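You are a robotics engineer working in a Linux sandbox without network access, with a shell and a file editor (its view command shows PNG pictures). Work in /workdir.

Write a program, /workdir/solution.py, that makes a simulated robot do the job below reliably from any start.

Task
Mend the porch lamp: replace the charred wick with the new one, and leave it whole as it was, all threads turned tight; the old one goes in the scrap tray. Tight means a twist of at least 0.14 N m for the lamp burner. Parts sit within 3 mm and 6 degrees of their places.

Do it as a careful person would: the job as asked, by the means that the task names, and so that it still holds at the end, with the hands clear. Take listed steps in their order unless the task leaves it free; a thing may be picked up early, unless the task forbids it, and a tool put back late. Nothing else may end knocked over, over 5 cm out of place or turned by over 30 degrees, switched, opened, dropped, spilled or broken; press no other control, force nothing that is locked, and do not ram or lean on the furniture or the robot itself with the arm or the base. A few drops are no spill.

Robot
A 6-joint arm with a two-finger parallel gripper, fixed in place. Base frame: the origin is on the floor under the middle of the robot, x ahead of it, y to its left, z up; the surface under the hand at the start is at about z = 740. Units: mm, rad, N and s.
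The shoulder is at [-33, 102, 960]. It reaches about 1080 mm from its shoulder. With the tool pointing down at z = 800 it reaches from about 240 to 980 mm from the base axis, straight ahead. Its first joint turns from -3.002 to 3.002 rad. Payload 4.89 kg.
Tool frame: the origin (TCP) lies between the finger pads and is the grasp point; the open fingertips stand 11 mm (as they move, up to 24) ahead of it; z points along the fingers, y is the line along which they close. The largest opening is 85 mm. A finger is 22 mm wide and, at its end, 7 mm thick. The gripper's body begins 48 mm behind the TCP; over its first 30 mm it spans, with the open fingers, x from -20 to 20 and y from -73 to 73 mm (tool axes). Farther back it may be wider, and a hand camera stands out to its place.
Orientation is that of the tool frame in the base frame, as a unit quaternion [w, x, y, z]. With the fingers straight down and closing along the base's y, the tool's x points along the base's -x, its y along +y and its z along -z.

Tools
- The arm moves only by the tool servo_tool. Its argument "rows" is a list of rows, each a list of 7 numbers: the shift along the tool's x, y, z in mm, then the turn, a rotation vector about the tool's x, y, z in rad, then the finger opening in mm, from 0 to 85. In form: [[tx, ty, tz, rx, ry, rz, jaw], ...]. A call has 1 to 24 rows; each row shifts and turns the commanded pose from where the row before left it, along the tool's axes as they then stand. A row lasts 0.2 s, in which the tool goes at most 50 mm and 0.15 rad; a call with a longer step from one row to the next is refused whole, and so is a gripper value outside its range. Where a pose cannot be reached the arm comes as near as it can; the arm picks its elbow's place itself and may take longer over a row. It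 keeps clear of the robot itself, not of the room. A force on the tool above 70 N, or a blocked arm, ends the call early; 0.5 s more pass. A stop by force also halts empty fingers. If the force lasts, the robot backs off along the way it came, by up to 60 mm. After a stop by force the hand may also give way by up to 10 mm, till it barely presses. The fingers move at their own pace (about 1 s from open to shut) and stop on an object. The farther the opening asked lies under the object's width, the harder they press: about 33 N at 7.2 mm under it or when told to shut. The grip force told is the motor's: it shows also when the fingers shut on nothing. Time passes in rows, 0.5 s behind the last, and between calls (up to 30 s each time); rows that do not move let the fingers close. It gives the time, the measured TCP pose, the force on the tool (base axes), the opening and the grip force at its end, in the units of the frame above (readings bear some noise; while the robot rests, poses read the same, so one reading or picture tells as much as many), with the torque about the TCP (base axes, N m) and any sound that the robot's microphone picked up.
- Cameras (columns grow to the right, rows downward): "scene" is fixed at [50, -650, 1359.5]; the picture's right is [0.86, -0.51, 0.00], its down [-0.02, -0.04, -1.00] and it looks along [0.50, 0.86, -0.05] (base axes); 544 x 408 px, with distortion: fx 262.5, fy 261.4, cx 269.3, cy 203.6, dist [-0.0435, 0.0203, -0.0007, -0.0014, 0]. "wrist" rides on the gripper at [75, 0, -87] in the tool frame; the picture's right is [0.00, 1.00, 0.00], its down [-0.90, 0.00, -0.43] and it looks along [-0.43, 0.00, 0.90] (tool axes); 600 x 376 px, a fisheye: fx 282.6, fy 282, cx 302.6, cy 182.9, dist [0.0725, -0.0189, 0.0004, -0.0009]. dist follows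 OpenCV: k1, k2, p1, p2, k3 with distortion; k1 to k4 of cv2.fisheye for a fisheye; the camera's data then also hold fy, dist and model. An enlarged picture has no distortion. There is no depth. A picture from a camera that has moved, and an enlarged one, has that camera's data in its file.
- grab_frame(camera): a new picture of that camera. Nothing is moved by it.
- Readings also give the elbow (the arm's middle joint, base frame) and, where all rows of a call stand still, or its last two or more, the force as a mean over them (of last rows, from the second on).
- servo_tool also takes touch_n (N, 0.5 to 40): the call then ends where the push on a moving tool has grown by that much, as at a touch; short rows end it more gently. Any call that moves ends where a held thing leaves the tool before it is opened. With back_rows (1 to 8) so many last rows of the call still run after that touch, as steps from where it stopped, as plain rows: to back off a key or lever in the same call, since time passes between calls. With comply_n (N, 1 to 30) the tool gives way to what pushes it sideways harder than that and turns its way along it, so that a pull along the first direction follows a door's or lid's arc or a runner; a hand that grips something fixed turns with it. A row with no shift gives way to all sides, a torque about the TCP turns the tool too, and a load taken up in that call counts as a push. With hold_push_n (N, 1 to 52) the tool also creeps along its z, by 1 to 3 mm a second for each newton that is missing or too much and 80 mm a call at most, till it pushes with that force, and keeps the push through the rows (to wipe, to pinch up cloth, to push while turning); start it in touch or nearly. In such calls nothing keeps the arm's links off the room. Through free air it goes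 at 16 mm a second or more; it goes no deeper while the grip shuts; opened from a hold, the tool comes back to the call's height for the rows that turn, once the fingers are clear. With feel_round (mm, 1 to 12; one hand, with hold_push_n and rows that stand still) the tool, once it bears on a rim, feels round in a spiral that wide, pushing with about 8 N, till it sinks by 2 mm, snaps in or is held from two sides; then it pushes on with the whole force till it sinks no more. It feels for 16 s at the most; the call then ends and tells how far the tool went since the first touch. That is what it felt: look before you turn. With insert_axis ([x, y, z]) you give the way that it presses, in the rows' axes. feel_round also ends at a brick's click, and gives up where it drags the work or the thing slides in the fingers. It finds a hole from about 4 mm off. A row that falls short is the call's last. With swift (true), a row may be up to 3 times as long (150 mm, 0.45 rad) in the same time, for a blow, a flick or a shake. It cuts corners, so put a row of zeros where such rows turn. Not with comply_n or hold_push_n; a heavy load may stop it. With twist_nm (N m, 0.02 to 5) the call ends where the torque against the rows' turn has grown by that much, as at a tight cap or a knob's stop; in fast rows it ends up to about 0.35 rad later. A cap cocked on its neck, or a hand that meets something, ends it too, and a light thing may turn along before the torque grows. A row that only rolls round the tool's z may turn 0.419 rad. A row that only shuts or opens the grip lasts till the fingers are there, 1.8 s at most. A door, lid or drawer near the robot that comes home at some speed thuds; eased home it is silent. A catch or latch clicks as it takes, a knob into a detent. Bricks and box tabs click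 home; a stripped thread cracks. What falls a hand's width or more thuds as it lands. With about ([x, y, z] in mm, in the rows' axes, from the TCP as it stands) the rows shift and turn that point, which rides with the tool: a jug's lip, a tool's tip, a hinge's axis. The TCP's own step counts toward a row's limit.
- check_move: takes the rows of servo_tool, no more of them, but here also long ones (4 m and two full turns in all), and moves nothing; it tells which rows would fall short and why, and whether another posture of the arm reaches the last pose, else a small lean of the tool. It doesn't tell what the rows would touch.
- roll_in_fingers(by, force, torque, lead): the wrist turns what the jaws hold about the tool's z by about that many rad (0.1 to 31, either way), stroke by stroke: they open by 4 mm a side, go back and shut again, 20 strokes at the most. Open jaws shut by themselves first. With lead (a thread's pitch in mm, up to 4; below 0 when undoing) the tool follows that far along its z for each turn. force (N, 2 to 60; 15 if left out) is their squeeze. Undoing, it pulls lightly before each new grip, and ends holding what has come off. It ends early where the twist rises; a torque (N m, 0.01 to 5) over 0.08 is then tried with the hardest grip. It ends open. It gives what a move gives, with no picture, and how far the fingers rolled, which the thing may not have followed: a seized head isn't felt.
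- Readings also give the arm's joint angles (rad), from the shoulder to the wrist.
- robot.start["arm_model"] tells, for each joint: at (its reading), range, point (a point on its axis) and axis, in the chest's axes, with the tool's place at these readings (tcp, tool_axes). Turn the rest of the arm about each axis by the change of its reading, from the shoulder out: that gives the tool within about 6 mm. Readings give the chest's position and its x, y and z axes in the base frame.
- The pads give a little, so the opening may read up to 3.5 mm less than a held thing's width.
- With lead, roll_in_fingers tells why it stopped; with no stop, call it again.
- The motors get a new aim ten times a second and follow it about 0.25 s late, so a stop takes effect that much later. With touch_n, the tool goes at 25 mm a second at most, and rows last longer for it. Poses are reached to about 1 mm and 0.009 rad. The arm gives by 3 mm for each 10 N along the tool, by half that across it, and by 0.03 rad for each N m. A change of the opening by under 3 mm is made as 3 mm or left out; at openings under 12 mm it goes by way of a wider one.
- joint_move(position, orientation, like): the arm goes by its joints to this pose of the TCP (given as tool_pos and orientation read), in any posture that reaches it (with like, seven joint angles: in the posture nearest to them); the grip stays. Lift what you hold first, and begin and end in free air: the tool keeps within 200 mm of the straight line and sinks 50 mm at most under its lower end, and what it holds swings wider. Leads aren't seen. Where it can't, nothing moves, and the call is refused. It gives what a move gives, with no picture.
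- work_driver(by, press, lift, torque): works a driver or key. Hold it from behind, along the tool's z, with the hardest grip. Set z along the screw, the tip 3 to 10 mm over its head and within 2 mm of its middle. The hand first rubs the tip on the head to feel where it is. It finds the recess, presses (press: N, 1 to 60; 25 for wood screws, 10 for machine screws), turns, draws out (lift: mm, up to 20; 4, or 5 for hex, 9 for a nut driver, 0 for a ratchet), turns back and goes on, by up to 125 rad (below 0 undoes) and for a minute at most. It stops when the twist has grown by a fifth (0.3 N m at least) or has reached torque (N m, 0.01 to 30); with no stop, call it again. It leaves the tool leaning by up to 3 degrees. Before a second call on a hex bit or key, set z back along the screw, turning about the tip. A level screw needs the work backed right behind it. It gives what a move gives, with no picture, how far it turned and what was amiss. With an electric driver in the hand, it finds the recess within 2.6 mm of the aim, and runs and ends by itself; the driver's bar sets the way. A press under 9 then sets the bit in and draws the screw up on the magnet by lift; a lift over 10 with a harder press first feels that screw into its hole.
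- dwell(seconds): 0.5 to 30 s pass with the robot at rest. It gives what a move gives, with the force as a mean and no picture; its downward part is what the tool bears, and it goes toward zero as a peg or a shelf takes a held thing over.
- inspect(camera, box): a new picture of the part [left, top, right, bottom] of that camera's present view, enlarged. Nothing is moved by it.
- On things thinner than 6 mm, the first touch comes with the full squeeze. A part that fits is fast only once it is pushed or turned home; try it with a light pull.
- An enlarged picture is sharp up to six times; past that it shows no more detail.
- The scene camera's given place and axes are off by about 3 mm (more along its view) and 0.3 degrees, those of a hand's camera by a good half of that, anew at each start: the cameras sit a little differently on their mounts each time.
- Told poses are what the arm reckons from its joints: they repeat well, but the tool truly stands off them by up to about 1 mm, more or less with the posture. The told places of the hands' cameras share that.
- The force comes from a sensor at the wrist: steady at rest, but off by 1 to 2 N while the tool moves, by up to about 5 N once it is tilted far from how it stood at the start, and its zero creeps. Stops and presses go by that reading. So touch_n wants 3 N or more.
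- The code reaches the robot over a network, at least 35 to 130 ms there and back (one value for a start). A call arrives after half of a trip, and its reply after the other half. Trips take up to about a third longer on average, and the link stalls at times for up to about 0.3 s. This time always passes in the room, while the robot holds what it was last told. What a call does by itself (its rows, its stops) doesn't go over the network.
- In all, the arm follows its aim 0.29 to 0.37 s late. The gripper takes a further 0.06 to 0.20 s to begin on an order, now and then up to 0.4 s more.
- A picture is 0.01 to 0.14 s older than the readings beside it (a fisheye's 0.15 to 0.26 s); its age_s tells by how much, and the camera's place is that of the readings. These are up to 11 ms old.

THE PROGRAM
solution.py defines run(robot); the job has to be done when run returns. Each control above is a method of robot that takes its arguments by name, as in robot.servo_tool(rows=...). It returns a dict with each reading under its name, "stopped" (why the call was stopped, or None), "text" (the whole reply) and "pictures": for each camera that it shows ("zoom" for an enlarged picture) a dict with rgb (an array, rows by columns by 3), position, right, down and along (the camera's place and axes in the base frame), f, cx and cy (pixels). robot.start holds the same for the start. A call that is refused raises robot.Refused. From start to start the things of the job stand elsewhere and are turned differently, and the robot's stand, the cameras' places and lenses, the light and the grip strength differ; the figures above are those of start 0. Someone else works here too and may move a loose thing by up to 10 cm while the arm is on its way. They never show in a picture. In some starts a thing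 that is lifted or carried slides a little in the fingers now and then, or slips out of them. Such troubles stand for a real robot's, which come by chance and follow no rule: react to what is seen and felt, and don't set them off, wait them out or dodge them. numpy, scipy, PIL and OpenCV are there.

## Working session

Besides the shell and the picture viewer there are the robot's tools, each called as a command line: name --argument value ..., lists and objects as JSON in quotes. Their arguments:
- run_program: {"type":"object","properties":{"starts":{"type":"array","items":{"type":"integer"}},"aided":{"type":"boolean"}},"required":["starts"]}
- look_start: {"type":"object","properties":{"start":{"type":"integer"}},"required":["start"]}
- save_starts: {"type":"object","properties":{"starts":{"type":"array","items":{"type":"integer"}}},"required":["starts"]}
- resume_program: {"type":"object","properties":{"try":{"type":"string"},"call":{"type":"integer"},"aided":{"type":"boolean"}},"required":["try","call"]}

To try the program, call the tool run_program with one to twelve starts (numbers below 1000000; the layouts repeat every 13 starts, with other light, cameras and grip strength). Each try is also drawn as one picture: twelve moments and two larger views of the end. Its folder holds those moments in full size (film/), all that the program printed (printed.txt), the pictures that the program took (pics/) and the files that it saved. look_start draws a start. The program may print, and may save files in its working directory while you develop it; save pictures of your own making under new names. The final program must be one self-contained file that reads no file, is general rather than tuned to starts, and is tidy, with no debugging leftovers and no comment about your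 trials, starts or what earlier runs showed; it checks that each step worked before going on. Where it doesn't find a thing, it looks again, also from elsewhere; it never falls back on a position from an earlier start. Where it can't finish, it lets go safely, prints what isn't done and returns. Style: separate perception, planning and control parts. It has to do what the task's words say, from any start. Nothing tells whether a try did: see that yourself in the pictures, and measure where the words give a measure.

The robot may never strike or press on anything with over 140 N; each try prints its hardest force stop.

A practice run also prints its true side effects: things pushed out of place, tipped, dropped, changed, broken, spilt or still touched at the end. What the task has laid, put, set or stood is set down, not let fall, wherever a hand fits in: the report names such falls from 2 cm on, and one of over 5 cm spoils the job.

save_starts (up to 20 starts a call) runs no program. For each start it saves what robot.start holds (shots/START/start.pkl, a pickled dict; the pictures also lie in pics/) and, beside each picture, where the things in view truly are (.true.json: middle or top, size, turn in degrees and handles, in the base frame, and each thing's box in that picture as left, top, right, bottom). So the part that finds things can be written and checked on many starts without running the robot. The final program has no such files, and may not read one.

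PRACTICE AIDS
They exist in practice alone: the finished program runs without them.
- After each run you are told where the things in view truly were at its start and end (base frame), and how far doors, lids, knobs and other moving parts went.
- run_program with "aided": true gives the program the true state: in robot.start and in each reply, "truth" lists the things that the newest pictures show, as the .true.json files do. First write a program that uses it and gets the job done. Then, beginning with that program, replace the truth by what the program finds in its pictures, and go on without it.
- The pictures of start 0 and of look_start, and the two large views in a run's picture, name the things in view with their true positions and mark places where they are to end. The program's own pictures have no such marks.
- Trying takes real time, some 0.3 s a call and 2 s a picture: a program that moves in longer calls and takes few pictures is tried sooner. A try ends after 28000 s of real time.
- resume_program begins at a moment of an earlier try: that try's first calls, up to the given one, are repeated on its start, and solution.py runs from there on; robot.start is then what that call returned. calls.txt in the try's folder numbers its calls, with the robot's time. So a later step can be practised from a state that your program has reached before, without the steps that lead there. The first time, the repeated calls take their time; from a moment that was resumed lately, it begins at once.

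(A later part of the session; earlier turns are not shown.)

```bash
cd /workdir; wc -l src/*.py dev/hook.py; cat src/10_shapes.py; cat src/20_percept.py
```

```text
  308 src/10_shapes.py
  226 src/20_percept.py
  146 src/25_survey.py
  221 src/30_plan.py
  163 src/40_control.py
  442 src/50_job.py
   73 dev/hook.py
 1579 total
"""Mend the porch lamp: take it apart, change the wick and put it together again.

Sections: shapes, perception, planning, control, and the job that ties them together.
Lengths are in mm and angles in rad, in the robot's base frame unless said otherwise.
"""
from dataclasses import dataclass, replace

import cv2
import numpy as np
from scipy import ndimage
from scipy.spatial.transform import Rotation

TABLE_Z = 740.0
UP = np.array([0.0, 0.0, 1.0])


class Trouble(Exception):
    """A step did not work."""


class Slipped(Trouble):
    """A part has left the fingers."""

    def __init__(self, body):
        super().__init__(f"the {body.part.name} slipped out of the fingers")
        self.body = body


def unit(v):
    v = np.asarray(v, float)
    return v / np.linalg.norm(v, axis=-1, keepdims=True)


def turn(rotvec):
    return Rotation.from_rotvec(rotvec).as_matrix()


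def turn_between(a, b):
    """The shortest rotation that takes the direction a to the direction b."""
    normal = np.cross(a, b)
    sine = np.linalg.norm(normal)
    return turn(normal * np.arctan2(sine, a @ b) / max(sine, 1e-9))


def level(heading):
    """The level direction with this heading."""
    return np.array([np.cos(heading), np.sin(heading), 0.0])


def at_height(point, z):
    return np.array([point[0], point[1], z], float)


def apart(a, b):
    """The distance of two points as seen from above."""
    return float(np.hypot(a[0] - b[0], a[1] - b[1]))


def cylindrical(offsets, axis):
    """How far along an axis, and how far off it."""
    along = offsets @ axis
    return along, np.sqrt(np.maximum((offsets * offsets).sum(axis=-1) - along ** 2, 0))


def wrap(angle):
    return (angle + np.pi) % (2 * np.pi) - np.pi


# ======================================================================================
# Shapes: every part of the lamp is a solid of revolution
# ======================================================================================

class Part:
    """A turned part. Points of its outline are (radius, height above its foot)."""

    CELL = 0.25

    def __init__(self, name, outer, inner, rings, bends=(), tilts=(),
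                 seat=0.0, width=0.0, grip=0.0, squeeze=0.0):
        self.name = name
        self.outer = np.array(outer, float)    # the outer wall, from the foot up
        self.inner = np.array(inner, float)    # the inner wall, likewise
        self.rings = rings                     # the creases that show as edges
        self.bends = bends                     # rounded corners, which show only as a skyline
        self.tilts = np.radians(tilts)         # at which it can rest, other than upright
        self.seat = seat                       # its foot above the table, in the whole lamp
        self.width = width                     # between the pads
        self.grip = grip                       # the TCP above its foot while it is held
        self.squeeze = squeeze                 # how far under its width the jaws are driven
        self.radius, self.height = self.outer.max(axis=0)
        cells = np.round(np.array(outer + inner[::-1]) / self.CELL).astype(np.int32) + [0, 1]
        section = np.zeros(cells.max(axis=0)[::-1] + 3, np.uint8)
        cv2.fillPoly(section, [cells], 1)
        self.section = cv2.erode(section, np.ones((3, 3), np.uint8)).astype(bool)

    def contains(self, offsets, axis):
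        """Which of these offsets from the foot lie in its wall?"""
        height, radius = cylindrical(offsets, axis)
        row = np.clip(height / self.CELL + 1.5, 0, self.section.shape[0] - 1).astype(int)
        column = np.clip(radius / self.CELL + 0.5, 0, self.section.shape[1] - 1).astype(int)
        return self.section[row, column]

    def encloses(self, offsets, axis):
        """Which of them lie within its outer wall?"""
        height, radius = cylindrical(offsets, axis)
        return radius < np.interp(height, self.outer[:, 1], self.outer[:, 0], 0.0, 0.0) - 0.2


FONT = Part("font",
            outer=[(61.8, 0), (61.8, 6), (30, 10), (30, 20), (46, 30), (52, 48), (43, 69),
                   (18.4, 78), (18.4, 89), (7.5, 89), (7.5, 116)],
            inner=[(0, 0), (0, 80), (4.9, 80), (4.9, 116)],
            rings=[(7.5, 116), (4.9, 116), (18.4, 89), (13.65, 89), (18.4, 78.2)])
WICK_WALL = dict(outer=[(11.42, 0), (11.42, 41.8)], inner=[(9.6, 0), (8.27, 1.4), (8.27, 41.8)],
                 rings=[(11.42, 41.8), (8.27, 41.8), (11.42, 0), (9.6, 0)], tilts=(90, 180),
                 seat=78.2, width=21.1, grip=42.0, squeeze=6.0)
OLD_WICK = Part("charred wick", **WICK_WALL)
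NEW_WICK = Part("new wick", **WICK_WALL)
BURNER = Part("burner", outer=[(24.33, 0), (24.33, 45)],
              inner=[(19, 0), (19, 14), (12.35, 14), (12.35, 34.1), (21, 34.1), (21, 43.5),
                     (22.49, 45)],
              rings=[(24.33, 45), (22.49, 45), (12.35, 34.1), (24.33, 0)], tilts=(90, 180),
              seat=78.0, width=46.3, grip=42.0, squeeze=10.0)
SPREADER = Part("flame spreader",
                outer=[(3.0, 0), (4.25, 1.5), (4.25, 18), (7.4, 18), (7.4, 26), (13.4, 26),
                       (13.4, 38.6), (12.2, 40)],
                inner=[(0, 0), (0, 40)],
                rings=[(13.4, 26), (7.4, 18), (4.25, 1.5)], bends=[(13.35, 39.05)],
                tilts=(69.5, 90, 180),
                seat=98.0, width=26.5, grip=51.0, squeeze=10.0)
CHIMNEY = Part("glass chimney",
               outer=[(20.1, 0), (20.1, 18), (27.7, 37), (27.7, 54), (17.1, 74), (16.45, 135)],
               inner=[(17.9, 0), (17.9, 18), (25.4, 37), (25.4, 54), (14.9, 74), (14.18, 135)],
               rings=[(16.45, 135), (14.18, 135), (20.1, 0)], bends=[(27.7, 37), (27.7, 54)],
               tilts=(97.9,),
               seat=112.0, width=33.0, grip=120.0, squeeze=6.0)
SHADE = Part("enamel shade", outer=[(61.77, 2.2), (23.43, 29.6), (23.43, 48.2)],
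             inner=[(59, 0), (19.6, 28), (19.6, 48.2)],
             rings=[(23.43, 48.2), (19.6, 48.2), (23.43, 29.6), (61.77, 2.2)],
             seat=151.5, width=46.3, grip=53.0, squeeze=10.0)
STACK = (BURNER, SPREADER, CHIMNEY, SHADE)    # what sits above the wick, from the bottom up
THREAD_PITCH = 3.0
TRAY_INSIDE = (116.0, 86.0)
TRAY_FLOOR = 4.0
BOARD_HEIGHT = 9.0


@dataclass(frozen=True, eq=False)
class Body:
    """A part at a place: the middle of its foot and the way that its axis points."""

    part: Part
    foot: np.ndarray
    axis: np.ndarray = None

    def __post_init__(self):
        if self.axis is None:
            object.__setattr__(self, "axis", UP)

    @staticmethod
    def resting(part, point, tilt=0.0, heading=0.0):
        """The part at rest with its middle over a point, on a surface as high as that point."""
        body = Body(part, point, np.cos(tilt) * UP + np.sin(tilt) * level(heading))
        return body.shifted(point - at_height(body.middle, body.lowest))

    def at(self, height):
        return self.foot + height * self.axis

    @property
    def middle(self):
        return self.at(self.part.height / 2)

    @property
    def top(self):
        return self.at(self.part.height)

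    @property
    def upright(self):
        return self.axis[2] > 0.9

    @property
    def lying(self):
        return abs(self.axis[2]) <= 0.9

    @property
    def lowest(self):
        return self.foot[2] + (self.part.outer @ [-np.hypot(*self.axis[:2]), self.axis[2]]).min()

    @property
    def highest(self):
        return self.foot[2] + (self.part.outer @ [np.hypot(*self.axis[:2]), self.axis[2]]).max()

    @property
    def spread(self):
        """Its radius about its middle, as seen from above."""
        return np.hypot(self.part.radius, np.hypot(*self.axis[:2]) * self.part.height / 2)

    def shifted(self, step):
        return replace(self, foot=self.foot + step)

    def turned(self, rotation, pivot):
        return Body(self.part, pivot + rotation @ (self.foot - pivot), rotation @ self.axis)

    def reversed(self):
        return Body(self.part, self.top, -self.axis)

    def hides(self, points, eye):
        """Which points does this body cover, as seen from the eye?"""
        rays = unit(eye - points)
        bound = np.hypot(self.part.radius, self.part.height / 2)
        along = ((self.middle - points) * rays).sum(axis=1)
        hidden = np.linalg.norm(points + along[:, None] * rays - self.middle, axis=1) < bound
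        steps = np.maximum(along[hidden, None] - bound, 1.0) + np.arange(0, 2 * bound, 0.8)
        path = (points[hidden] - self.foot)[:, None] + steps[..., None] * rays[hidden, None]
        hidden[hidden] = self.part.contains(path, self.axis).any(axis=1)
        return hidden

    def outline(self, eye, spacing):
        """Points and directions of the creases and silhouettes that face the eye."""
        to_eye = eye - self.foot
        eye_height = to_eye @ self.axis
        across = to_eye - eye_height * self.axis + 1e-6
        near = unit(across)
        side = np.cross(self.axis, near)
        points, tangents = [], []
        for radius, height in (*self.part.rings, *self.part.bends):
            count = int(np.clip(2 * np.pi * radius / spacing, 12, 180 / spacing))
            angle = np.linspace(0, 2 * np.pi, count, endpoint=False)[:, None]
            out = np.cos(angle) * near + np.sin(angle) * side
            ring = self.at(height) + radius * out
            if (radius, height) in self.part.bends:
                behind = ring - self.foot + 4 * unit(ring - eye)
                skyline = ~self.part.encloses(behind, self.axis)
                ring, out = ring[skyline], out[skyline]
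            points.append(ring)
            tangents.append(np.cross(self.axis, out))
        for (r0, h0), (r1, h1) in zip(self.part.outer, self.part.outer[1:]):
            if h1 - h0 < 6 or self.part is FONT and h0 < 78:
                continue
            cosine = (r0 + (r1 - r0) / (h1 - h0) * (eye_height - h0)) / np.linalg.norm(across)
            if abs(cosine) > 0.95:
                continue
            share = np.linspace(0.1, 0.9, max(2, int((h1 - h0) / spacing / 1.5)))[:, None]
            for sign in (-1, 1):
                out = cosine * near + sign * np.sqrt(1 - cosine ** 2) * side
                low, high = self.at(h0) + r0 * out, self.at(h1) + r1 * out
                points.append(low + share * (high - low))
                tangents.append(np.tile(unit(high - low), (len(share), 1)))
        points, tangents = np.vstack(points), np.vstack(tangents)
        seen = ~self.hides(points, eye)
        return points[seen], tangents[seen]


@dataclass(frozen=True, eq=False)
class Hand:
    """The gripper at a pose, as a few boxes."""

    pos: np.ndarray
    rot: np.ndarray
    gap: float

    CAMERA = np.array([75.0, 0.0, -87.0])

    @property
    def tip(self):
        """How far the fingertips stand ahead of the TCP; they advance as they close."""
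        return np.sqrt(57.0 ** 2 - (self.gap / 2 - 6) ** 2) - 32.8

    @property
    def pinch(self):
        """The middle of the pads' hold."""
        return self.pos + (self.tip - 10) * self.rot[:, 2]

    def off_centre(self, body):
        """How far a held body seems to be from the middle of the jaws."""
        return (body.at((self.pinch - body.foot) @ body.axis) - self.pos) @ self.rot[:, 1]

    def bite(self, body):
        """How far the axis of a held body reaches in between the pads."""
        spine = (np.linspace(body.foot, body.top, 100) - self.pos) @ self.rot
        return (self.tip - spine[abs(spine[:, 0]) < 11, 2]).max(initial=0.0)

    @property
    def lowest(self):
        return self.pos[2] + self.rot[2, 2] * self.tip - abs(self.rot[2, :2]) @ [11, self.gap / 2 + 7]

    def spheres(self):
        """Centres and radii of balls round the fingers, the knuckles, the palm and the camera."""
        balls = [((0, 0, -95), 48), (self.CAMERA, 35)]
        for side in (-1, 1):
            balls += [((0, side * (self.gap / 2 + 7), self.tip - 13), 14), ((0, side * 52, -35), 26)]
        return [(self.pos + self.rot @ centre, radius) for centre, radius in balls]

    def boxes(self):
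        half, tip = self.gap / 2, self.tip
        boxes = [((-21, -45, -140), (21, 45, -48))]
        for x, (y0, y1), (z0, z1) in ((11.5, (half - 0.3, half + 18), (tip - 39, tip + 0.5)),
                                      (20, (min(half, 10 + 0.35 * half), 73), (-60, tip - 37))):
            boxes += [((-x, y0, z0), (x, y1, z1)), ((-x, -y1, z0), (x, -y0, z1))]
        return np.array(boxes, float)

    def hides(self, points, eye):
        start = (eye - self.pos) @ self.rot
        rays = (points - eye) @ self.rot + 1e-9
        crossings = (self.boxes()[:, :, None, :] - start) / rays
        enter, leave = crossings.min(axis=1).max(axis=2), crossings.max(axis=1).min(axis=2)
        return ((enter < leave) & (enter < 1) & (leave > 0)).any(axis=0)


# ======================================================================================
# Perception: pictures in, places of things out
# ======================================================================================

class View:
    """A picture of the hand camera, with the camera's place corrected by its mount error."""

    def __init__(self, picture, hand, mount_error):
        self.picture, self.hand, self.mount_error = picture, hand, mount_error
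        self.rgb = np.asarray(picture["rgb"], np.float32)
        self.axes = np.array([picture["right"], picture["down"], picture["along"]], float)
        self.eye = np.array(picture["position"], float) + mount_error @ self.axes
        self.size = np.array(self.rgb.shape[1::-1])
        self.gradient = self._gradient(self.rgb)
        self._evidence = {}

    @staticmethod
    def _gradient(rgb):
        """Colour gradients, in units of the weakest one that counts as an edge."""
        smooth = cv2.GaussianBlur(rgb, (0, 0), 1.0)
        gx, gy = cv2.Sobel(smooth, -1, 1, 0, scale=0.125), cv2.Sobel(smooth, -1, 0, 1, scale=0.125)
        floor = max(1.5, 2.2 * float(np.median(np.sqrt((gx * gx + gy * gy).sum(axis=2)))))
        return gx / floor, gy / floor

    def project(self, points):
        return lens(self.picture, (points - self.eye) @ self.axes.T)

    def shows(self, points, blockers=()):
        """Which points are in the picture and not covered?"""
        pixels = self.project(points)
        seen = ((pixels > 4) & (pixels < self.size - 5)).all(axis=1)
        for blocker in (self.hand, *blockers):
            if seen.any():
                seen[seen] = ~blocker.hides(points[seen], self.eye)
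        return seen

    def scale(self, point):
        """Pixels per mm at this point."""
        return self.picture["f"] / max((point - self.eye) @ self.axes[2], 20.0)

    def colours(self, points, blur=0.0):
        pixels = self.project(points).astype(np.float32).reshape(-1, points.shape[-2], 2)
        rgb = cv2.GaussianBlur(self.rgb, (0, 0), blur) if blur else self.rgb
        return cv2.remap(rgb, pixels[..., 0], pixels[..., 1], cv2.INTER_LINEAR).reshape(points.shape)

    def normals(self, points, tangents):
        pixels = self.project(points)
        return pixels, unit(self.project(points + 0.1 * tangents) - pixels)[:, ::-1] * [1, -1]

    def edges_near(self, pixels, normals, reach):
        """The offset of the best edge along each normal, and whether there is one."""
        steps = np.arange(-np.ceil(reach) - 0.5, np.ceil(reach) + 0.6, 0.5)
        probes = (pixels[:, None] + steps[:, None] * normals[:, None]).astype(np.float32)
        gx, gy = (cv2.remap(g, probes[..., 0], probes[..., 1], cv2.INTER_LINEAR)
                  for g in self.gradient)
        nx, ny = normals[:, 0, None, None], normals[:, 1, None, None]
        across = np.linalg.norm(gx * nx + gy * ny, axis=2)
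        along = np.linalg.norm(gy * nx - gx * ny, axis=2)[:, 1:-1]
        left, mid, right = across[:, :-2], across[:, 1:-1], across[:, 2:]
        peaks = (mid >= left) & (mid > right) & (mid > 2 * along) & (mid > 1)
        merit = peaks * mid / (mid + 3) * np.exp(-(steps[1:-1] / reach) ** 2)
        best = np.arange(len(pixels)), merit.argmax(axis=1)
        bend = np.maximum(2 * mid[best] - left[best] - right[best], 1e-6)
        found = merit[best] > 0
        return found * (steps[1:-1][best[1]] + 0.25 * (right[best] - left[best]) / bend), found

    def evidence(self, shrink):
        """For each of 12 directions, a small picture of how much edge lies that way."""
        if shrink not in self._evidence:
            small = cv2.resize(self.rgb, None, fx=1 / shrink, fy=1 / shrink,
                               interpolation=cv2.INTER_AREA)
            gx, gy = self._gradient(small)
            xx, xy, yy = (gx * gx).sum(axis=2), (gx * gy).sum(axis=2), (gy * gy).sum(axis=2)
            layers = []
            for angle in np.arange(12) * np.pi / 12:
                c, s = np.cos(angle), np.sin(angle)
                energy = np.maximum(c * c * xx + 2 * c * s * xy + s * s * yy, 0)
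                layer = energy / (energy + 2) * (energy / (xx + yy + 1e-6)) ** 4
                layer[[0, -1]] = layer[:, [0, -1]] = 0
                layers.append(layer)
            self._evidence[shrink] = np.array(layers, np.float32)
        return self._evidence[shrink]


def lens(picture, ahead):
    """Pixels of points that are given in the camera's axes."""
    across, depth = ahead[..., :2], ahead[..., 2:]
    if picture.get("model") != "fisheye":
        return across / np.maximum(depth, 1.0) * picture["f"] + [picture["cx"], picture["cy"]]
    radius = np.maximum(np.linalg.norm(across, axis=-1, keepdims=True), 1e-9)
    angle = np.minimum(np.arctan2(radius, depth), 1.4)
    bent = angle * np.polyval([*picture["dist"][::-1], 1.0], angle ** 2)
    return across / radius * bent * [picture["f"], picture["fy"]] + [picture["cx"], picture["cy"]]


SURE = 0.6      # the score from which a sighting is believed
LIKELY = 0.5    # and that from which it is worth a closer look


@dataclass(frozen=True, eq=False)
class Sighting:
    body: Body
    support: float    # the share of its edges in view that the picture bears out
    in_view: float    # the share of its edges that is in view

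    @property
    def score(self):
        return self.support * min(1.0, self.in_view / 0.5)


def surest(*sightings):
    return max(sightings, key=lambda sighting: sighting.score)


def visible_outline(view, body, blockers, spacing):
    points, tangents = body.outline(view.eye, spacing)
    seen = view.shows(points, blockers)
    return points[seen], tangents[seen], seen.mean()


def fit(view, body, freedom, blockers=(), basis=np.eye(3), slack=1.0):
    """Move a body until its edges lie on those of the picture.

    freedom: how far it may shift along and turn about each column of basis (standard deviations).
    slack: how far its edges may be off to begin with.
    """
    scale = view.scale(body.middle)
    spread = np.array(freedom, float)
    moved = np.zeros(6)
    for reach in (1.5 * slack, slack, slack, 0.6 * slack, 0.4, 0.3, 0.3):
        points, tangents, in_view = visible_outline(view, body, blockers, 1.0)
        if len(points) < 15:
            return Sighting(body, 0.0, 0.0)
        pixels, normals = view.normals(points, tangents)
        reach = max(2.0, reach * scale)
        offsets, found = view.edges_near(pixels, normals, reach)
        pivot = body.top
        motions = [*basis.T, *(np.cross(axis, points - pivot) for axis in basis.T)]
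        slopes = np.array([((view.project(points + 1e-3 * motion) - pixels) * normals).sum(axis=1)
                           for motion in motions]).T * 1e3
        step = np.zeros(6)
        for _ in range(4):
            weights = 0.25 * found / (1 + ((offsets - slopes @ step) / (0.35 * reach)) ** 2)
            step = np.linalg.solve(slopes.T @ (slopes * weights[:, None]) + np.diag(spread ** -2),
                                   slopes.T @ (weights * offsets) - moved / spread ** 2)
        moved += step
        body = body.turned(turn(basis @ step[3:]), pivot).shifted(basis @ step[:3])
    close = abs(offsets - slopes @ step) < 0.7 + 0.12 * scale
    return Sighting(body, float((found & close).mean()), float(in_view))


def scan(view, body, shifts, step, blockers=()):
    """How well the body's edges match the picture after each of these shifts."""
    points, tangents, in_view = visible_outline(view, body, blockers, 1.5 + step)
    if in_view < 0.2:
        return np.zeros(len(shifts))
    shrink = max(1.0, round(2 * view.scale(body.middle) * step / 1.7) / 2)
    evidence = view.evidence(shrink)
    normals = view.normals(points, tangents)[1]
    layer = np.round(np.arctan2(normals[:, 1], normals[:, 0]) * 12 / np.pi).astype(int) % 12
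    ahead = (points - view.eye) @ view.axes.T + (shifts @ view.axes.T)[:, None]
    pixels = ((lens(view.picture, ahead) + 0.5) / shrink).astype(int)
    rows = np.clip(pixels[..., 1], 0, evidence.shape[1] - 1)
    columns = np.clip(pixels[..., 0], 0, evidence.shape[2] - 1)
    return evidence[layer, rows, columns].mean(axis=1) * min(1.0, in_view / 0.5)


def grid(first, second, half, step):
    """A square of shifts along two directions."""
    ticks = np.arange(-np.round(half / step), np.round(half / step) + 1) * step
    return (ticks[:, None, None] * first + ticks[None, :, None] * second).reshape(-1, 3)


def refit(view, body, freedom, blockers=(), basis=np.eye(3), slack=1.0):
    """Fit, and where that comes out poorly, start again a little way off to each side.

    The two edges of a thin wall are easily taken for one another.
    """
    best = fit(view, body, freedom, blockers, basis, slack)
    if 0.3 < best.support < 0.8:
        others = [fit(view, body.shifted(sign * min(spread, 1.5) * way), freedom, blockers, basis, 0.8)
                  for way, spread in zip(basis.T, freedom) for sign in (-1, 1)]
        best = surest(best, *others)
    return best


def best_match(view, guesses, shifts, step, freedom, blockers=(), basis=np.eye(3), tries=4):
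    """Scan round every guess, then fit the most promising places."""
    leads = []
    for guess in guesses:
        scores = scan(view, guess, shifts, step, blockers)
        leads.append((scores.max(), guess.shifted(shifts[scores.argmax()])))
    leads.sort(key=lambda lead: -lead[0])
    return surest(refit(view, leads[0][1], freedom, blockers, basis, step),
                  *(fit(view, body, freedom, blockers, basis, step) for _, body in leads[1:tries]))


def find_upright(view, guess, half, blockers=(), rises=(0.0,), give=0.3):
    """Look for a standing part within half of where it is guessed to be.

    It may stand higher by any of the rises, and give is how well those are known.
    """
    east, north = np.eye(3)[:2]
    step = 1.0 if half < 70 else 1.5
    tile = min(half, 18.0)
    tiles = grid(east, north, half - tile, 2 * tile)
    guesses = [guess.shifted(tile_shift + rise * UP) for tile_shift in tiles for rise in rises]
    return best_match(view, guesses, grid(east, north, tile, step), step,
                      (20, 20, give, 0.004, 0.004, 0.004), blockers)


def find_in_hand(view, guess):
    """Look for a held part, which may have slid or swung between the pads."""
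    hand = view.hand
    unmoved = refit(view, guess, (2, 1, 0.3, 0.02, 0.02, 0.02), basis=hand.rot)
    if unmoved.score > 0.85:
        return unmoved
    swings = np.linspace(-0.42, 0.42, 29 if guess.part.height + guess.part.radius > 80 else 15)
    slides = np.arange(8, hand.bite(guess) + 8, 24)
    guesses = [guess.shifted(-slide * UP).turned(turn(swing * hand.rot[:, 1]), hand.pinch)
               for swing in swings for slide in slides]
    shifts = grid(hand.rot[:, 0], hand.rot[:, 2], 14, 0.8)
    moved = best_match(view, guesses, shifts, 0.8, (10, 1, 10, 0.02, 0.3, 0.05), basis=hand.rot)
    return moved if moved.score > unmoved.score + 0.08 else unmoved
```

```bash
cd /workdir; cat src/25_survey.py; cat src/30_plan.py
```

```text
def find_fallen(view, part, near, half, blockers=()):
    """Look for a part that lies on its side or stands on its head, within half of a point."""
    step = max(1.0, part.height / 60)
    point = at_height(near, TABLE_Z)
    guesses = [Body.resting(part, point, tilt, heading) for tilt in part.tilts
               for heading in (np.arange(40) * np.pi / 20 if tilt < 3 else [0.0])]
    return best_match(view, guesses, grid(*np.eye(3)[:2], half, step), step,
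                      (20, 20, 1, 0.01, 0.01, 0.5), blockers, tries=6)


def foot_first(view, wick):
    """The wick the right way round: its foot is the end whose bore is chamfered."""
    if (view.eye - wick.middle) @ wick.axis > 0:
        wick = wick.reversed()
    first = unit(np.cross(wick.axis, view.eye - wick.foot))
    second = np.cross(wick.axis, first)
    angle = np.linspace(0, 2 * np.pi, 72, endpoint=False)[:, None]
    out = np.cos(angle) * first + np.sin(angle) * second
    shares = []
    for radius, height in wick.part.inner[0], wick.part.inner[-1]:
        pixels, normals = view.normals(wick.foot + radius * out, np.cross(wick.axis, out))
        shares.append(view.edges_near(pixels, normals, 0.25 * view.scale(wick.foot))[1].mean())
    return wick if shares[0] > 0.7 * shares[1] else wick.reversed()


def find_loose(view, part, near, half, blockers=()):
    """Look for a part off the lamp: on the table, in the tray or on the board, any way up."""
    best = find_upright(view, Body(part, at_height(near, TABLE_Z)), half, blockers,
                        (0.0, TRAY_FLOOR, BOARD_HEIGHT))
    if best.score < 0.8 and len(part.tilts):
        best = surest(best, find_fallen(view, part, near, min(half, 36), blockers))
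    return replace(best, body=foot_first(view, best.body)) if part is NEW_WICK else best


def find_shade(view, foot, half):
    """Look for the shade on the whole lamp, without trusting the camera's place."""
    shade, chimney = (Body(part, at_height(foot, TABLE_Z + part.seat)) for part in (SHADE, CHIMNEY))
    return find_upright(view, shade, half, [chimney], rises=(-5.0, 0.0, 5.0), give=10.0)


def find_mount_error(views, tops, height):
    """The camera's shift on its mount, from views all round one point of a known height."""
    slopes = np.vstack([np.column_stack([np.eye(3)[:, :2], -view.axes.T]) for view in views])
    values = np.hstack([top - view.mount_error @ view.axes - height * UP
                        for view, top in zip(views, tops)])
    solution = np.linalg.lstsq(slopes, values, rcond=None)[0]
    if abs(slopes @ solution - values).max() > 2.5:
        raise Trouble("the views of the lamp do not agree")
    return solution[2:]


def rays_to_height(view, pixels, z):
    """Where the rays through these pixels meet a level plane."""
    picture = view.picture
    focal = [picture["f"], picture.get("fy", picture["f"])]
    bent = (pixels - [picture["cx"], picture["cy"]]) / focal
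    if picture.get("model") == "fisheye":
        bent = cv2.fisheye.undistortPoints(bent[:, None], np.eye(3), picture["dist"])[:, 0]
    rays = np.column_stack([bent, np.ones(len(bent))]) @ view.axes
    return view.eye + rays * ((z - view.eye[2]) / np.minimum(rays[:, 2], -0.05))[:, None]


def shade_leads(view):
    """Places where a blue patch could be the lamp's shade, the likeliest first."""
    red, green, blue = cv2.GaussianBlur(view.rgb, (0, 0), 1.5).transpose(2, 0, 1)
    patches, count = ndimage.label((blue > 1.25 * red + 8) & (blue > green))
    leads = []
    for index in range(1, count + 1):
        pixels = np.argwhere(patches == index)[:, ::-1].astype(float)
        if len(pixels) > 150:
            points = rays_to_height(view, pixels, TABLE_Z + SHADE.seat + 8)
            centre, radius = cv2.minEnclosingCircle(points[:, :2].astype(np.float32))
            leads.append((abs(np.log(radius / SHADE.radius)), at_height(centre, TABLE_Z)))
    return [centre for misfit, centre in sorted(leads, key=lambda lead: lead[0]) if misfit < 0.5]


@dataclass(frozen=True, eq=False)
class Patch:
    """Something on the table that is not wood, as the rectangle round it."""

    centre: np.ndarray
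    length: float
    breadth: float
    heading: float      # of its length
    filled: float       # the share of the rectangle that it covers


class TableMap:
    """A view redrawn as from straight above, with the bare wood marked."""

    CELL = 2.5

    def __init__(self, view, centre, half, blockers=()):
        ticks = np.arange(-half, half, self.CELL)
        self.points = at_height(centre, TABLE_Z + 10) + np.stack(
            np.meshgrid(ticks, ticks, [0.0], indexing="ij"), axis=-1)[:, :, 0]
        seen = view.shows(self.points.reshape(-1, 3), blockers).reshape(self.points.shape[:2])
        self.seen = ndimage.binary_erosion(seen, iterations=2)
        _, green, blue = view.colours(self.points).transpose(2, 0, 1)
        tint = (green - blue) / (green + blue + 10)
        woody = self.seen & (tint > 0.07) & (tint < 0.3)
        if not woody.any():
            raise Trouble("no table in view")
        tint /= np.median(tint[woody])
        self.wood = self.seen & (tint > 0.55) & (tint < 1.6)
        self.pale = self.seen & (tint < 0.45)
        self.brassy = self.seen & (tint > 1.7)
        self.bright = self.pale & (blue > 1.15 * np.median(blue[woody]))

    def patches(self, mask):
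        """The patches of this mask that lie on the wood."""
        labels, count = ndimage.label(ndimage.binary_fill_holes(
            ndimage.binary_opening(mask, iterations=2)))
        found = []
        for index in range(1, count + 1):
            patch = labels == index
            around = ndimage.binary_dilation(patch, iterations=6) & ~patch & self.seen
            if around.any() and self.wood[around].mean() > 0.45:
                centre, sides, angle = cv2.minAreaRect(self.points[patch][:, :2].astype(np.float32))
                sides = np.array(sides) + self.CELL
                found.append(Patch(at_height(centre, TABLE_Z), sides.max(), sides.min(),
                                   np.radians(angle) + sides.argmax() * np.pi / 2,
                                   patch.sum() * self.CELL ** 2 / sides.prod()))
        return found

    def room(self):
        """For each cell, how far the bare wood round it reaches. Knots and seams are wood."""
        labels, count = ndimage.label(ndimage.binary_opening(~self.wood, iterations=2))
        index = np.arange(count + 1)
        large = ndimage.sum(labels > 0, labels, index) * self.CELL ** 2 > 1500
        bright = ndimage.mean(self.bright, labels, index) > 0.2
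        bare = np.pad(~(large | bright)[labels], 1)
        return ndimage.distance_transform_edt(bare)[1:-1, 1:-1] * self.CELL

    def part_leads(self, part):
        """Places where something of this part's colour and size stands or lies."""
        size = np.hypot(2 * part.radius, part.height)
        mask = self.brassy if part in (BURNER, SPREADER) else self.pale
        return [patch.centre for patch in self.patches(mask)
                if 0.3 * part.width < patch.breadth and 0.25 * size < patch.length < 2 * size]

    def tray_leads(self):
        return [patch for patch in sorted(self.patches(self.pale), key=lambda patch: -patch.filled)
                if 80 < patch.breadth < 150 and 110 < patch.length < 190 and patch.filled > 0.7]

# ======================================================================================
# Planning: what is where, where things are to go, and how the hand gets there
# ======================================================================================

DOWN = np.diag([-1.0, 1.0, -1.0])
HEADING_RANGE = (-2.85, 2.45)     # what the last joint allows, measured from the bearing


def tool_down(heading, lean=0.0, roll=0.0):
    """Fingers down, the camera behind them; lean tips the fingers toward the heading."""
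    return Rotation.from_euler("ZYX", [heading, -lean, roll]).as_matrix() @ DOWN


class Workspace:
    """The arm's reach."""

    SPAN, SIDE_OFFSET, WRIST_LINK, TOOL_LENGTH = 817.0, 134.0, 100.0, 242.0

    def __init__(self, start):
        self.shoulder = np.add(start["arm_model"]["point"][0], start["chest position"])

    def bearing(self, point):
        return float(np.arctan2(point[1] - self.shoulder[1], point[0] - self.shoulder[0]))

    def polar(self, bearing, radius, z):
        return at_height(self.shoulder, z) + radius * level(bearing)

    def angles(self, pos, rot):
        """Heading, lean and roll; the heading is counted on as the last joint turns."""
        heading, pitch, roll = Rotation.from_matrix(rot @ DOWN).as_euler("ZYX")
        middle = self.bearing(pos) + np.mean(HEADING_RANGE)
        return np.array([middle + wrap(heading - middle), -pitch, roll])

    def spare(self, pos, rot):
        """How much farther the arm could stretch than it has to for this pose."""
        wrist = pos - self.TOOL_LENGTH * rot[:, 2]
        radius = max(apart(wrist, self.shoulder), 2 * self.SIDE_OFFSET)
        outward = level(self.bearing(wrist) - np.arcsin(self.SIDE_OFFSET / radius))
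        link = self.WRIST_LINK * unit([-rot[2, 2], rot[:, 2] @ outward])
        offset = wrist - self.shoulder
        return self.SPAN - np.hypot(offset @ outward - link[0], offset[2] - link[1])

    def covers(self, point):
        return 300 < apart(point, self.shoulder) < 1020

    def clamp(self, pos, rot):
        """The place nearest to pos, toward the base, that the arm reaches."""
        for _ in range(3):
            pos = pos + min(self.spare(pos, rot) - 6, 0.0) * level(self.bearing(pos))
        return pos

    def lean_for(self, pos):
        """The least lean of the hand with which the arm reaches this place at ease."""
        for lean in np.arange(0.0, 0.5, 0.025):
            if self.spare(pos, tool_down(self.bearing(pos), lean)) > 14:
                break
        return lean


class World:
    """Where everything was last seen."""

    def __init__(self, foot):
        self.font = Body(FONT, foot)
        self.places = {part: self.seated(part) for part in (OLD_WICK, *STACK)}
        self.tray = None

    def seated(self, part):
        return Body(part, self.font.at(part.seat))

    def on_lamp(self, body):
        return apart(body.foot, self.font.foot) < 10 and body.foot[2] > TABLE_Z + 60

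    def fitted(self):
        return [body for body in self.places.values() if self.on_lamp(body)]

    def landmark(self):
        """The highest thing on the lamp that shows its axis well."""
        fitted = {body.part: body for body in self.fitted()}
        return fitted.get(CHIMNEY) or fitted.get(BURNER) or self.font

    def bodies(self, but=None):
        return [body for body in (self.font, *self.places.values()) if body.part is not but]

    def move_lamp(self, foot):
        step = at_height(foot - self.font.foot, 0.0)
        self.places.update({body.part: body.shifted(step) for body in self.fitted()})
        self.font = self.font.shifted(step)

    def note(self, body):
        """Take in a sighting. A part that is high above the table tells where the lamp is."""
        if body.part is FONT or body.foot[2] > TABLE_Z + 60:
            self.move_lamp(body.foot)
        if body.part is not FONT:
            self.places[body.part] = body

    def note_slip(self, body):
        """Guess where a part has fallen: back onto the lamp, or onto the table below it."""
        over_lamp = apart(body.middle, self.font.foot) < 25
        self.places[body.part] = (self.seated(body.part) if over_lamp
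                                  else Body(body.part, at_height(body.middle, TABLE_Z)))

    def is_another(self, body):
        """Is this where some other part is known to be?"""
        return any(np.linalg.norm(other.middle - body.middle) < 20
                   for other in self.bodies(body.part) if not self.on_lamp(body))

    def in_tray(self, body):
        offset = (body.middle - self.tray.centre) @ turn(self.tray.heading * UP)
        return abs(offset[0]) < TRAY_INSIDE[0] / 2 and abs(offset[1]) < TRAY_INSIDE[1] / 2

    def ceiling(self, start, end, reach):
        """The height of the tallest thing within reach of a straight way."""
        return max([TABLE_Z + 30] + [body.highest for body in self.bodies()
                                     if off_line(body.middle, start, end) < reach + body.spread])

    def clearance(self, hand, but=None):
        """The least gap between the hand, as it comes down, and the things round it."""
        return min([np.inf] + [apart(centre, body.middle) - radius - body.spread
                               for centre, radius in hand.spheres() for body in self.bodies(but)
                               if centre[2] - radius < body.highest + 5])


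def off_line(point, start, end):
    """The distance of a point from a stretch of line, as seen from above; for arrays too."""
    way, offset = (end - start)[..., :2], (point - start)[..., :2]
    share = np.clip((offset * way).sum(axis=-1) / ((way * way).sum(axis=-1) + 1e-9), 0, 1)
    return np.linalg.norm(offset - share[..., None] * way, axis=-1)


class Layout:
    """Chooses free places on the table: spots for parts to wait, and a site to turn them over.

    At the site the hand lies nearly level, so it needs a free lane.
    """

    LANE_HEADING = 0.35    # measured from the bearing

    def __init__(self, table, world, workspace):
        self.world = world
        points, room = table.points[::4, ::4].reshape(-1, 3), table.room()[::4, ::4].ravel()
        points = points * [1, 1, 0] + TABLE_Z * UP
        outward = (points - workspace.shoulder) * [1, 1, 0]
        radius = np.linalg.norm(outward, axis=1)
        from_lamp = np.linalg.norm(points - world.font.foot, axis=1)
        usable = (radius > 430) & (radius < 760) & (from_lamp > 170) & (room > 50)
        if not usable.any():
            raise Trouble("no free place on the table")
        self.points, self.room, self.radius = points[usable], room[usable], radius[usable]
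        ahead = unit(outward[usable]) @ turn(self.LANE_HEADING * UP).T
        self.lanes = np.array([self.points - 110 * ahead, self.points + 260 * ahead])
        self.taken = []    # places that turned out not to be free
        self.site = None
        self.turning_site()

    def _gaps(self, start, end, but):
        """From each stretch of line, the gap to the lamp and the least gap to anything."""
        gaps = [off_line(body.middle, start, end) - body.spread for body in self.world.bodies(but)]
        gaps += [off_line(place, start, end) - 40 for place in self.taken]
        return gaps[0], np.min(gaps, axis=0)

    def turning_site(self, part=None):
        to_lamp, to_any = self._gaps(*self.lanes, part)
        merit = (np.minimum(self.room, 100) + np.minimum(to_lamp, 220) + 3 * np.minimum(to_any, 80)
                 - 0.5 * abs(self.radius - 540) - 0.05 * to_lamp)
        if self.site is not None:
            merit[self.site] += 25
        self.site = int(merit.argmax())
        return self.points[self.site]

    def spot(self):
        to_lamp, to_any = self._gaps(self.points, self.points, None)
        to_lane = off_line(self.points, *self.lanes[:, self.site])
        merit = (np.minimum(self.room, 110) + 2 * np.minimum(to_any, 120)
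                 + np.minimum(to_lane, 160) - 0.1 * to_lamp)
        return self.points[merit.argmax()]


def grasp_at(body, heading, lean):
    """The hand, still open, where it takes a standing or lying part."""
    part, rot = body.part, tool_down(heading, lean)
    if body.upright:
        contact, depth = body.at(part.grip - 12 + 11 * np.sin(abs(lean))), 12.0
    else:
        contact = body.at(part.grip - 17)
        tips = Hand(contact, rot, part.width).lowest
        depth = max((body.lowest + 2 - tips) / np.cos(lean), 0.0)
    return Hand(contact - depth * rot[:, 2], rot, part.width + 22)


def plan_grasp(world, workspace, body, lean):
    """Of the headings that the part allows, take one that keeps the hand clear of other things."""
    bearing = workspace.bearing(body.middle)
    if body.lying:
        along = np.arctan2(body.axis[1], body.axis[0]) - bearing
        turns = [wrap(along), wrap(along + np.pi)]
    else:
        turns = np.linspace(-1.8, 1.8, 13)
    hands = {turned: grasp_at(body, bearing + turned, lean * np.sign(np.cos(turned)))
             for turned in turns if HEADING_RANGE[0] < turned < HEADING_RANGE[1]}

    def merit(turned):
        hand = hands[turned]
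        return (min(world.clearance(hand, body.part), 25) - 8 * abs(turned)
                + min(workspace.spare(hand.pos + 50 * UP, hand.rot), 0))

    return hands[max(hands, key=merit)]


def resting_pose(load, point, heading):
    """The pose of the hand in which its load (a body in tool axes) would rest at a point.

    Of the tilts at which the part can rest, the one that leaves the hand most upright is taken.
    """
    rot = tool_down(heading)
    axis = rot @ load.axis
    tilt = min((0.0, *load.part.tilts), key=lambda tilt: abs(tilt - np.arccos(axis[2].clip(-1, 1))))
    goal = Body.resting(load.part, point, tilt, np.arctan2(axis[1], axis[0]))
    rot = turn_between(axis, goal.axis) @ rot
    return goal.foot - rot @ load.foot, rot
```

```bash
cd /workdir; cat src/40_control.py; cat dev/hook.py
```

```text
# ======================================================================================
# Control: the arm, the jaws and the hand camera
# ======================================================================================

STILL = [0.0] * 6


class Arm:
    """Moves the hand in base coordinates and keeps track of what it holds.

    Rows count from the commanded pose, which a load parts from the measured one; so both are kept.
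    """

    def __init__(self, robot):
        self.robot = robot
        self.workspace = Workspace(robot.start)
        self.jaw = 85.0
        self.load = None                  # the held body, in tool axes
        self.mount_error = np.zeros(3)
        self._read(robot.start)
        self.aim_pos, self.aim_rot = self.pos, self.rot
        self._lens = picture = robot.start["pictures"]["wrist"]
        self._camera_axes = np.array([picture[way] for way in ("right", "down", "along")]) @ self.rot

    def _read(self, reply):
        self.pos = np.array(reply["tool_pos"], float)
        self.rot = Rotation.from_quat(np.roll(reply["orientation"], -1)).as_matrix()
        self.gap = float(reply["finger_gap"])
        self.force = np.array(reply.get("mean force", reply["wrist_force"]), float)
        self.twist = float(reply["moment"][2])

    @property
    def hand(self):
        return Hand(self.pos, self.rot, self.gap)

    @property
    def angles(self):
        return self.workspace.angles(self.aim_pos, self.aim_rot)

    @property
    def held(self):
        return Body(self.load.part, self.pos + self.rot @ self.load.foot, self.rot @ self.load.axis)

    def hold(self, body):
        self.load = Body(body.part, (body.foot - self.pos) @ self.rot, body.axis @ self.rot)

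    def hang(self, rot=None):
        """How far the fingers or their load reach below the TCP with the hand turned so."""
        rot = self.rot if rot is None else rot
        lows = [Hand(np.zeros(3), rot, min(self.gap, self.jaw)).lowest]
        if self.load:
            lows.append(self.load.turned(rot, np.zeros(3)).lowest)
        return -min(lows)

    def _servo(self, rows, **options):
        """Run rows; tells why they were stopped, if they were."""
        for first in range(0, len(rows), 24):
            batch = np.array(rows[first:first + 24], float)
            reply = self.robot.servo_tool(rows=[[*row, self.jaw] for row in batch.tolist()], **options)
            self._read(reply)
            for row in batch:
                self.aim_pos = self.aim_pos + self.aim_rot @ row[:3]
                self.aim_rot = self.aim_rot @ turn(row[3:])
            if reply["stopped"] or "hold_push_n" in options:
                self.aim_pos, self.aim_rot = self.pos, self.rot
            if self.load and self.gap < self.jaw + 2:
                lost = self.held
                self.release()
                raise Slipped(lost)
            if reply["stopped"]:
                return reply["stopped"]
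        return None

    def _rows(self, pos, rot, step):
        start, end = self.angles, self.workspace.angles(pos, rot)
        way = pos - self.aim_pos
        count = int(max(np.linalg.norm(way) / step, np.linalg.norm(end - start) / 0.13)) + 1
        rots = [tool_down(*angles) for angles in np.linspace(start, end, count + 1)]
        return [[*(way / count @ before), *Rotation.from_matrix(before.T @ after).as_rotvec()]
                for before, after in zip(rots, rots[1:])]

    def move(self, pos, rot=None, step=35.0):
        """Go straight through free air."""
        rot = self.aim_rot if rot is None else rot
        for _ in range(2):
            stopped = self._servo(self._rows(pos, rot, step) + [STILL])
            miss = np.linalg.norm(pos - self.pos)
            if stopped:
                raise Trouble(f"the hand was stopped on its way: {stopped}")
            share = 0.3 if miss < 1.2 else 1.0
            self.aim_pos = pos + share * (self.pos - pos)
            self.aim_rot = rot @ turn(share * Rotation.from_matrix(rot.T @ self.rot).as_rotvec())
            if miss < 1.2:
                return
        if miss > 6:
            raise Trouble("a place is out of reach")

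    def rise(self, z):
        if z > self.aim_pos[2] + 1:
            self.move(self.workspace.clamp(at_height(self.aim_pos, z), self.aim_rot), step=20)

    def strain(self, shift):
        """Shift the aim whether or not the hand can follow; tells the force."""
        self._servo([[*(shift @ self.aim_rot), 0.0, 0.0, 0.0], STILL, STILL, STILL])
        return self.force

    def feel(self, pos, step, force):
        """Go straight, slowly, until something is touched; tells whether it was."""
        start, rot = self.aim_pos, self.aim_rot
        touched = self._servo(self._rows(pos, rot, step), touch_n=force) is not None
        if touched:
            way = unit(pos - start)
            self.aim_pos, self.aim_rot = start + way * (way @ (self.pos - start)), rot
        return touched

    def feel_round(self, width):
        """Press down lightly and feel round for the way in."""
        self._servo([STILL] * 3, hold_push_n=8.0, feel_round=width,
                    insert_axis=(-UP @ self.rot).tolist())

    def rest(self):
        """Stand still, for a steady reading of the force."""
        self._servo([STILL] * 3)
        return self.force

    def set_jaw(self, opening):
        self.load, self.jaw = None, float(np.clip(opening, 0, 85))
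        self._servo([STILL] * 2)

    def grip(self, body):
        part = body.part
        self.set_jaw(part.width - part.squeeze)
        if not -3 < self.gap - part.width < 4:
            self.set_jaw(part.width + 22)
            raise Trouble(f"the jaws did not close on the {part.name}")
        self.hold(body.shifted(-self.hand.off_centre(body) * self.rot[:, 1]))

    def release(self):
        self.set_jaw(self.load.part.width + 18)

    def roll(self, angle, lead=0.0, step=0.3, **options):
        """Turn about the tool's axis and advance by lead for each turn; tells of a stop."""
        count = int(abs(angle) / step) + 1
        row = [0.0, 0.0, lead * angle / (2 * np.pi * count), 0.0, 0.0, angle / count]
        return self._servo([row] * count, **options) is not None

    def look(self):
        self.rest()
        picture = self.robot.grab_frame(camera="wrist")["pictures"]["wrist"]
        return View(picture, self.hand, self.mount_error)

    def zoom(self, point, radius):
        """An enlarged picture of what lies within radius of a point."""
        self.rest()
        axes = self._camera_axes @ self.rot.T
        ahead = axes @ (point - self.pos - self.rot @ Hand.CAMERA) - self.mount_error
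        size = np.array(self._lens["rgb"].shape[1::-1])
        half = np.clip(self._lens["f"] * np.arctan2(radius, np.linalg.norm(ahead)), 45, 165)
        centre = np.clip(lens(self._lens, ahead), half, size - half)
        box = [int(edge) for edge in (*(centre - half), *(centre + half))]
        picture = self.robot.inspect(camera="wrist", box=box)["pictures"]["zoom"]
        return View(picture, self.hand, self.mount_error)


# ---------------- DEV HOOK ----------------
import pickle as _pk, time as _tm, traceback as _tb, builtins as _bi
np.set_printoptions(precision=2, suppress=True, linewidth=200)
_run = run
_LOG = []
_F = open('log.txt', 'w')
def _log(*a): _bi.print(*a, file=_F, flush=True)
def print(*a): _log(*a); _bi.print(f'[{_S.n}]', *a)
_JOB = None
_INJECT = {}
class _Spy:
    def __init__(s, r): s.r = r; s.start = r.start; s.Refused = r.Refused; s.n = 0; s.truth = None; s.inject = None
    def __getattr__(s, name):
        def call(**kw):
            if s.inject and name == 'servo_tool':
                o = s.inject(s, kw)
                if o: return o
            return s.raw(name, **kw)
        return call
    def raw(s, name, **kw):
        o = getattr(s.r, name)(**kw); s.n += 1
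        if name == 'servo_tool':
            rows = np.array(kw['rows']); opt = {k: v for k, v in kw.items() if k != 'rows'}
            _log(f"   {s.n:3d} t{o['time']:.0f} n{len(rows)} d{rows[:, :3].sum(0).round(1)} r{rows[:, 5].sum():.2f} j{rows[-1, 6]:.0f} {opt or ''} -> {o['tool_pos']} F{o.get('mean force', o['wrist_force'])} Mz{o['moment'][2]} g{o['finger_gap']}/{o['gripper_force']} {(o['stopped'] or '')[:60]}",
                 *[l for l in o['text'].split('\n') if 'sound' in l or 'out of reach' in l])
        else:
            s.truth = o.get('truth'); _log(f"   {s.n:3d} {name} {kw.get('box', '')}")
        return o
def _wrap(name):
    f = globals()[name]
    def g(view, *a, **k):
        t = _tm.process_time(); r = f(view, *a, **k)
        if isinstance(r, Sighting):
            b = r.body; tr = [x for x in (_S.truth or []) if x['name'] in (b.part.name, 'lamp ' + b.part.name)]
            slide = ''
            if name == 'find_in_hand':
                d = (b.foot - a[0].foot) @ view.hand.rot; sw = np.linalg.norm(np.cross(b.axis, a[0].axis))
                slide = f"tool {((b.foot - view.hand.pos) @ view.hand.rot)} moved {d} swing {sw:.3f}"
                if np.linalg.norm(d) > 3.5 or sw > .04 or r.score < .7: print(f'SLIDE? {b.part.name} {slide} sup {r.support:.2f}')
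            _log(f"  * {name} {b.part.name} mid {b.middle} foot_z {b.foot[2]:.1f} ax {b.axis.round(3).tolist()} sup {r.support:.2f} view {r.in_view:.2f} ({_tm.process_time() - t:.1f}s)",
                  slide, f"TRUE {tr[0]['centre']} yaw {tr[0]['yaw']} tilt {tr[0]['tilt']}" if tr else '')
            _LOG.append(dict(n=_S.n, fn=name, pic={k: v for k, v in view.picture.items() if k != 'rgb'}, hand=(view.hand.pos, view.hand.rot, view.hand.gap), mount=view.mount_error, part=b.part.name, foot=b.foot, axis=b.axis, sup=r.support, in_view=r.in_view, truth=_S.truth,
                             guess=(a[0].foot, a[0].axis) if isinstance(a[0], Body) else None))
        else: _log('  *', name, r if not isinstance(r, Body) else r.axis)
        return r
    globals()[name] = g
for _n in ('find_upright', 'find_fallen', 'find_in_hand', 'find_mount_error', 'foot_first'): _wrap(_n)
def _trace(name):
    f = getattr(Job, name)
    def g(self, *a, **k):
        global _JOB
        _JOB = self
        _log('#', name, *[x.name if isinstance(x, Part) else x.part.name if isinstance(x, Body) else x if isinstance(x, np.ndarray) else '' for x in a]); r = f(self, *a, **k)
        if name == 'sight_tray': _log('  * tray', self.world.tray.centre, self.world.tray.length, self.world.tray.breadth, [x['centre'] for x in (_S.truth or []) if x['name'] == 'scrap tray'])
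        return r
    setattr(Job, name, g)
for _n in ('take_off', 'scrap', 'put_on', 'pick', 'set_down', 'turn_over', 'quarter_turn', 'insert', 'unscrew', 'tighten', 'search_table', 'search_tray', 'sight_tray', 'calibrate'): _trace(_n)
_look = Arm.look
def _look2(self):
    v = _look(self)
    _LOG.append(dict(n=_S.n, fn='look', pic={k: x for k, x in v.picture.items() if k != 'rgb'}, hand=(v.hand.pos, v.hand.rot, v.hand.gap), mount=v.mount_error, sup=0, truth=_S.truth,
                     bodies=[(b.part.name, b.foot, b.axis) for b in _JOB.world.bodies()] if _JOB and _JOB.world else []))
    return v
Arm.look = _look2
def _setup(s): pass
def run(robot):
    global _S
    _S = _Spy(robot); _setup(_S)
    try: _run(_S)
    except Exception: print(_tb.format_exc())
    _pk.dump(_LOG, open('log.pkl', 'wb'))
```

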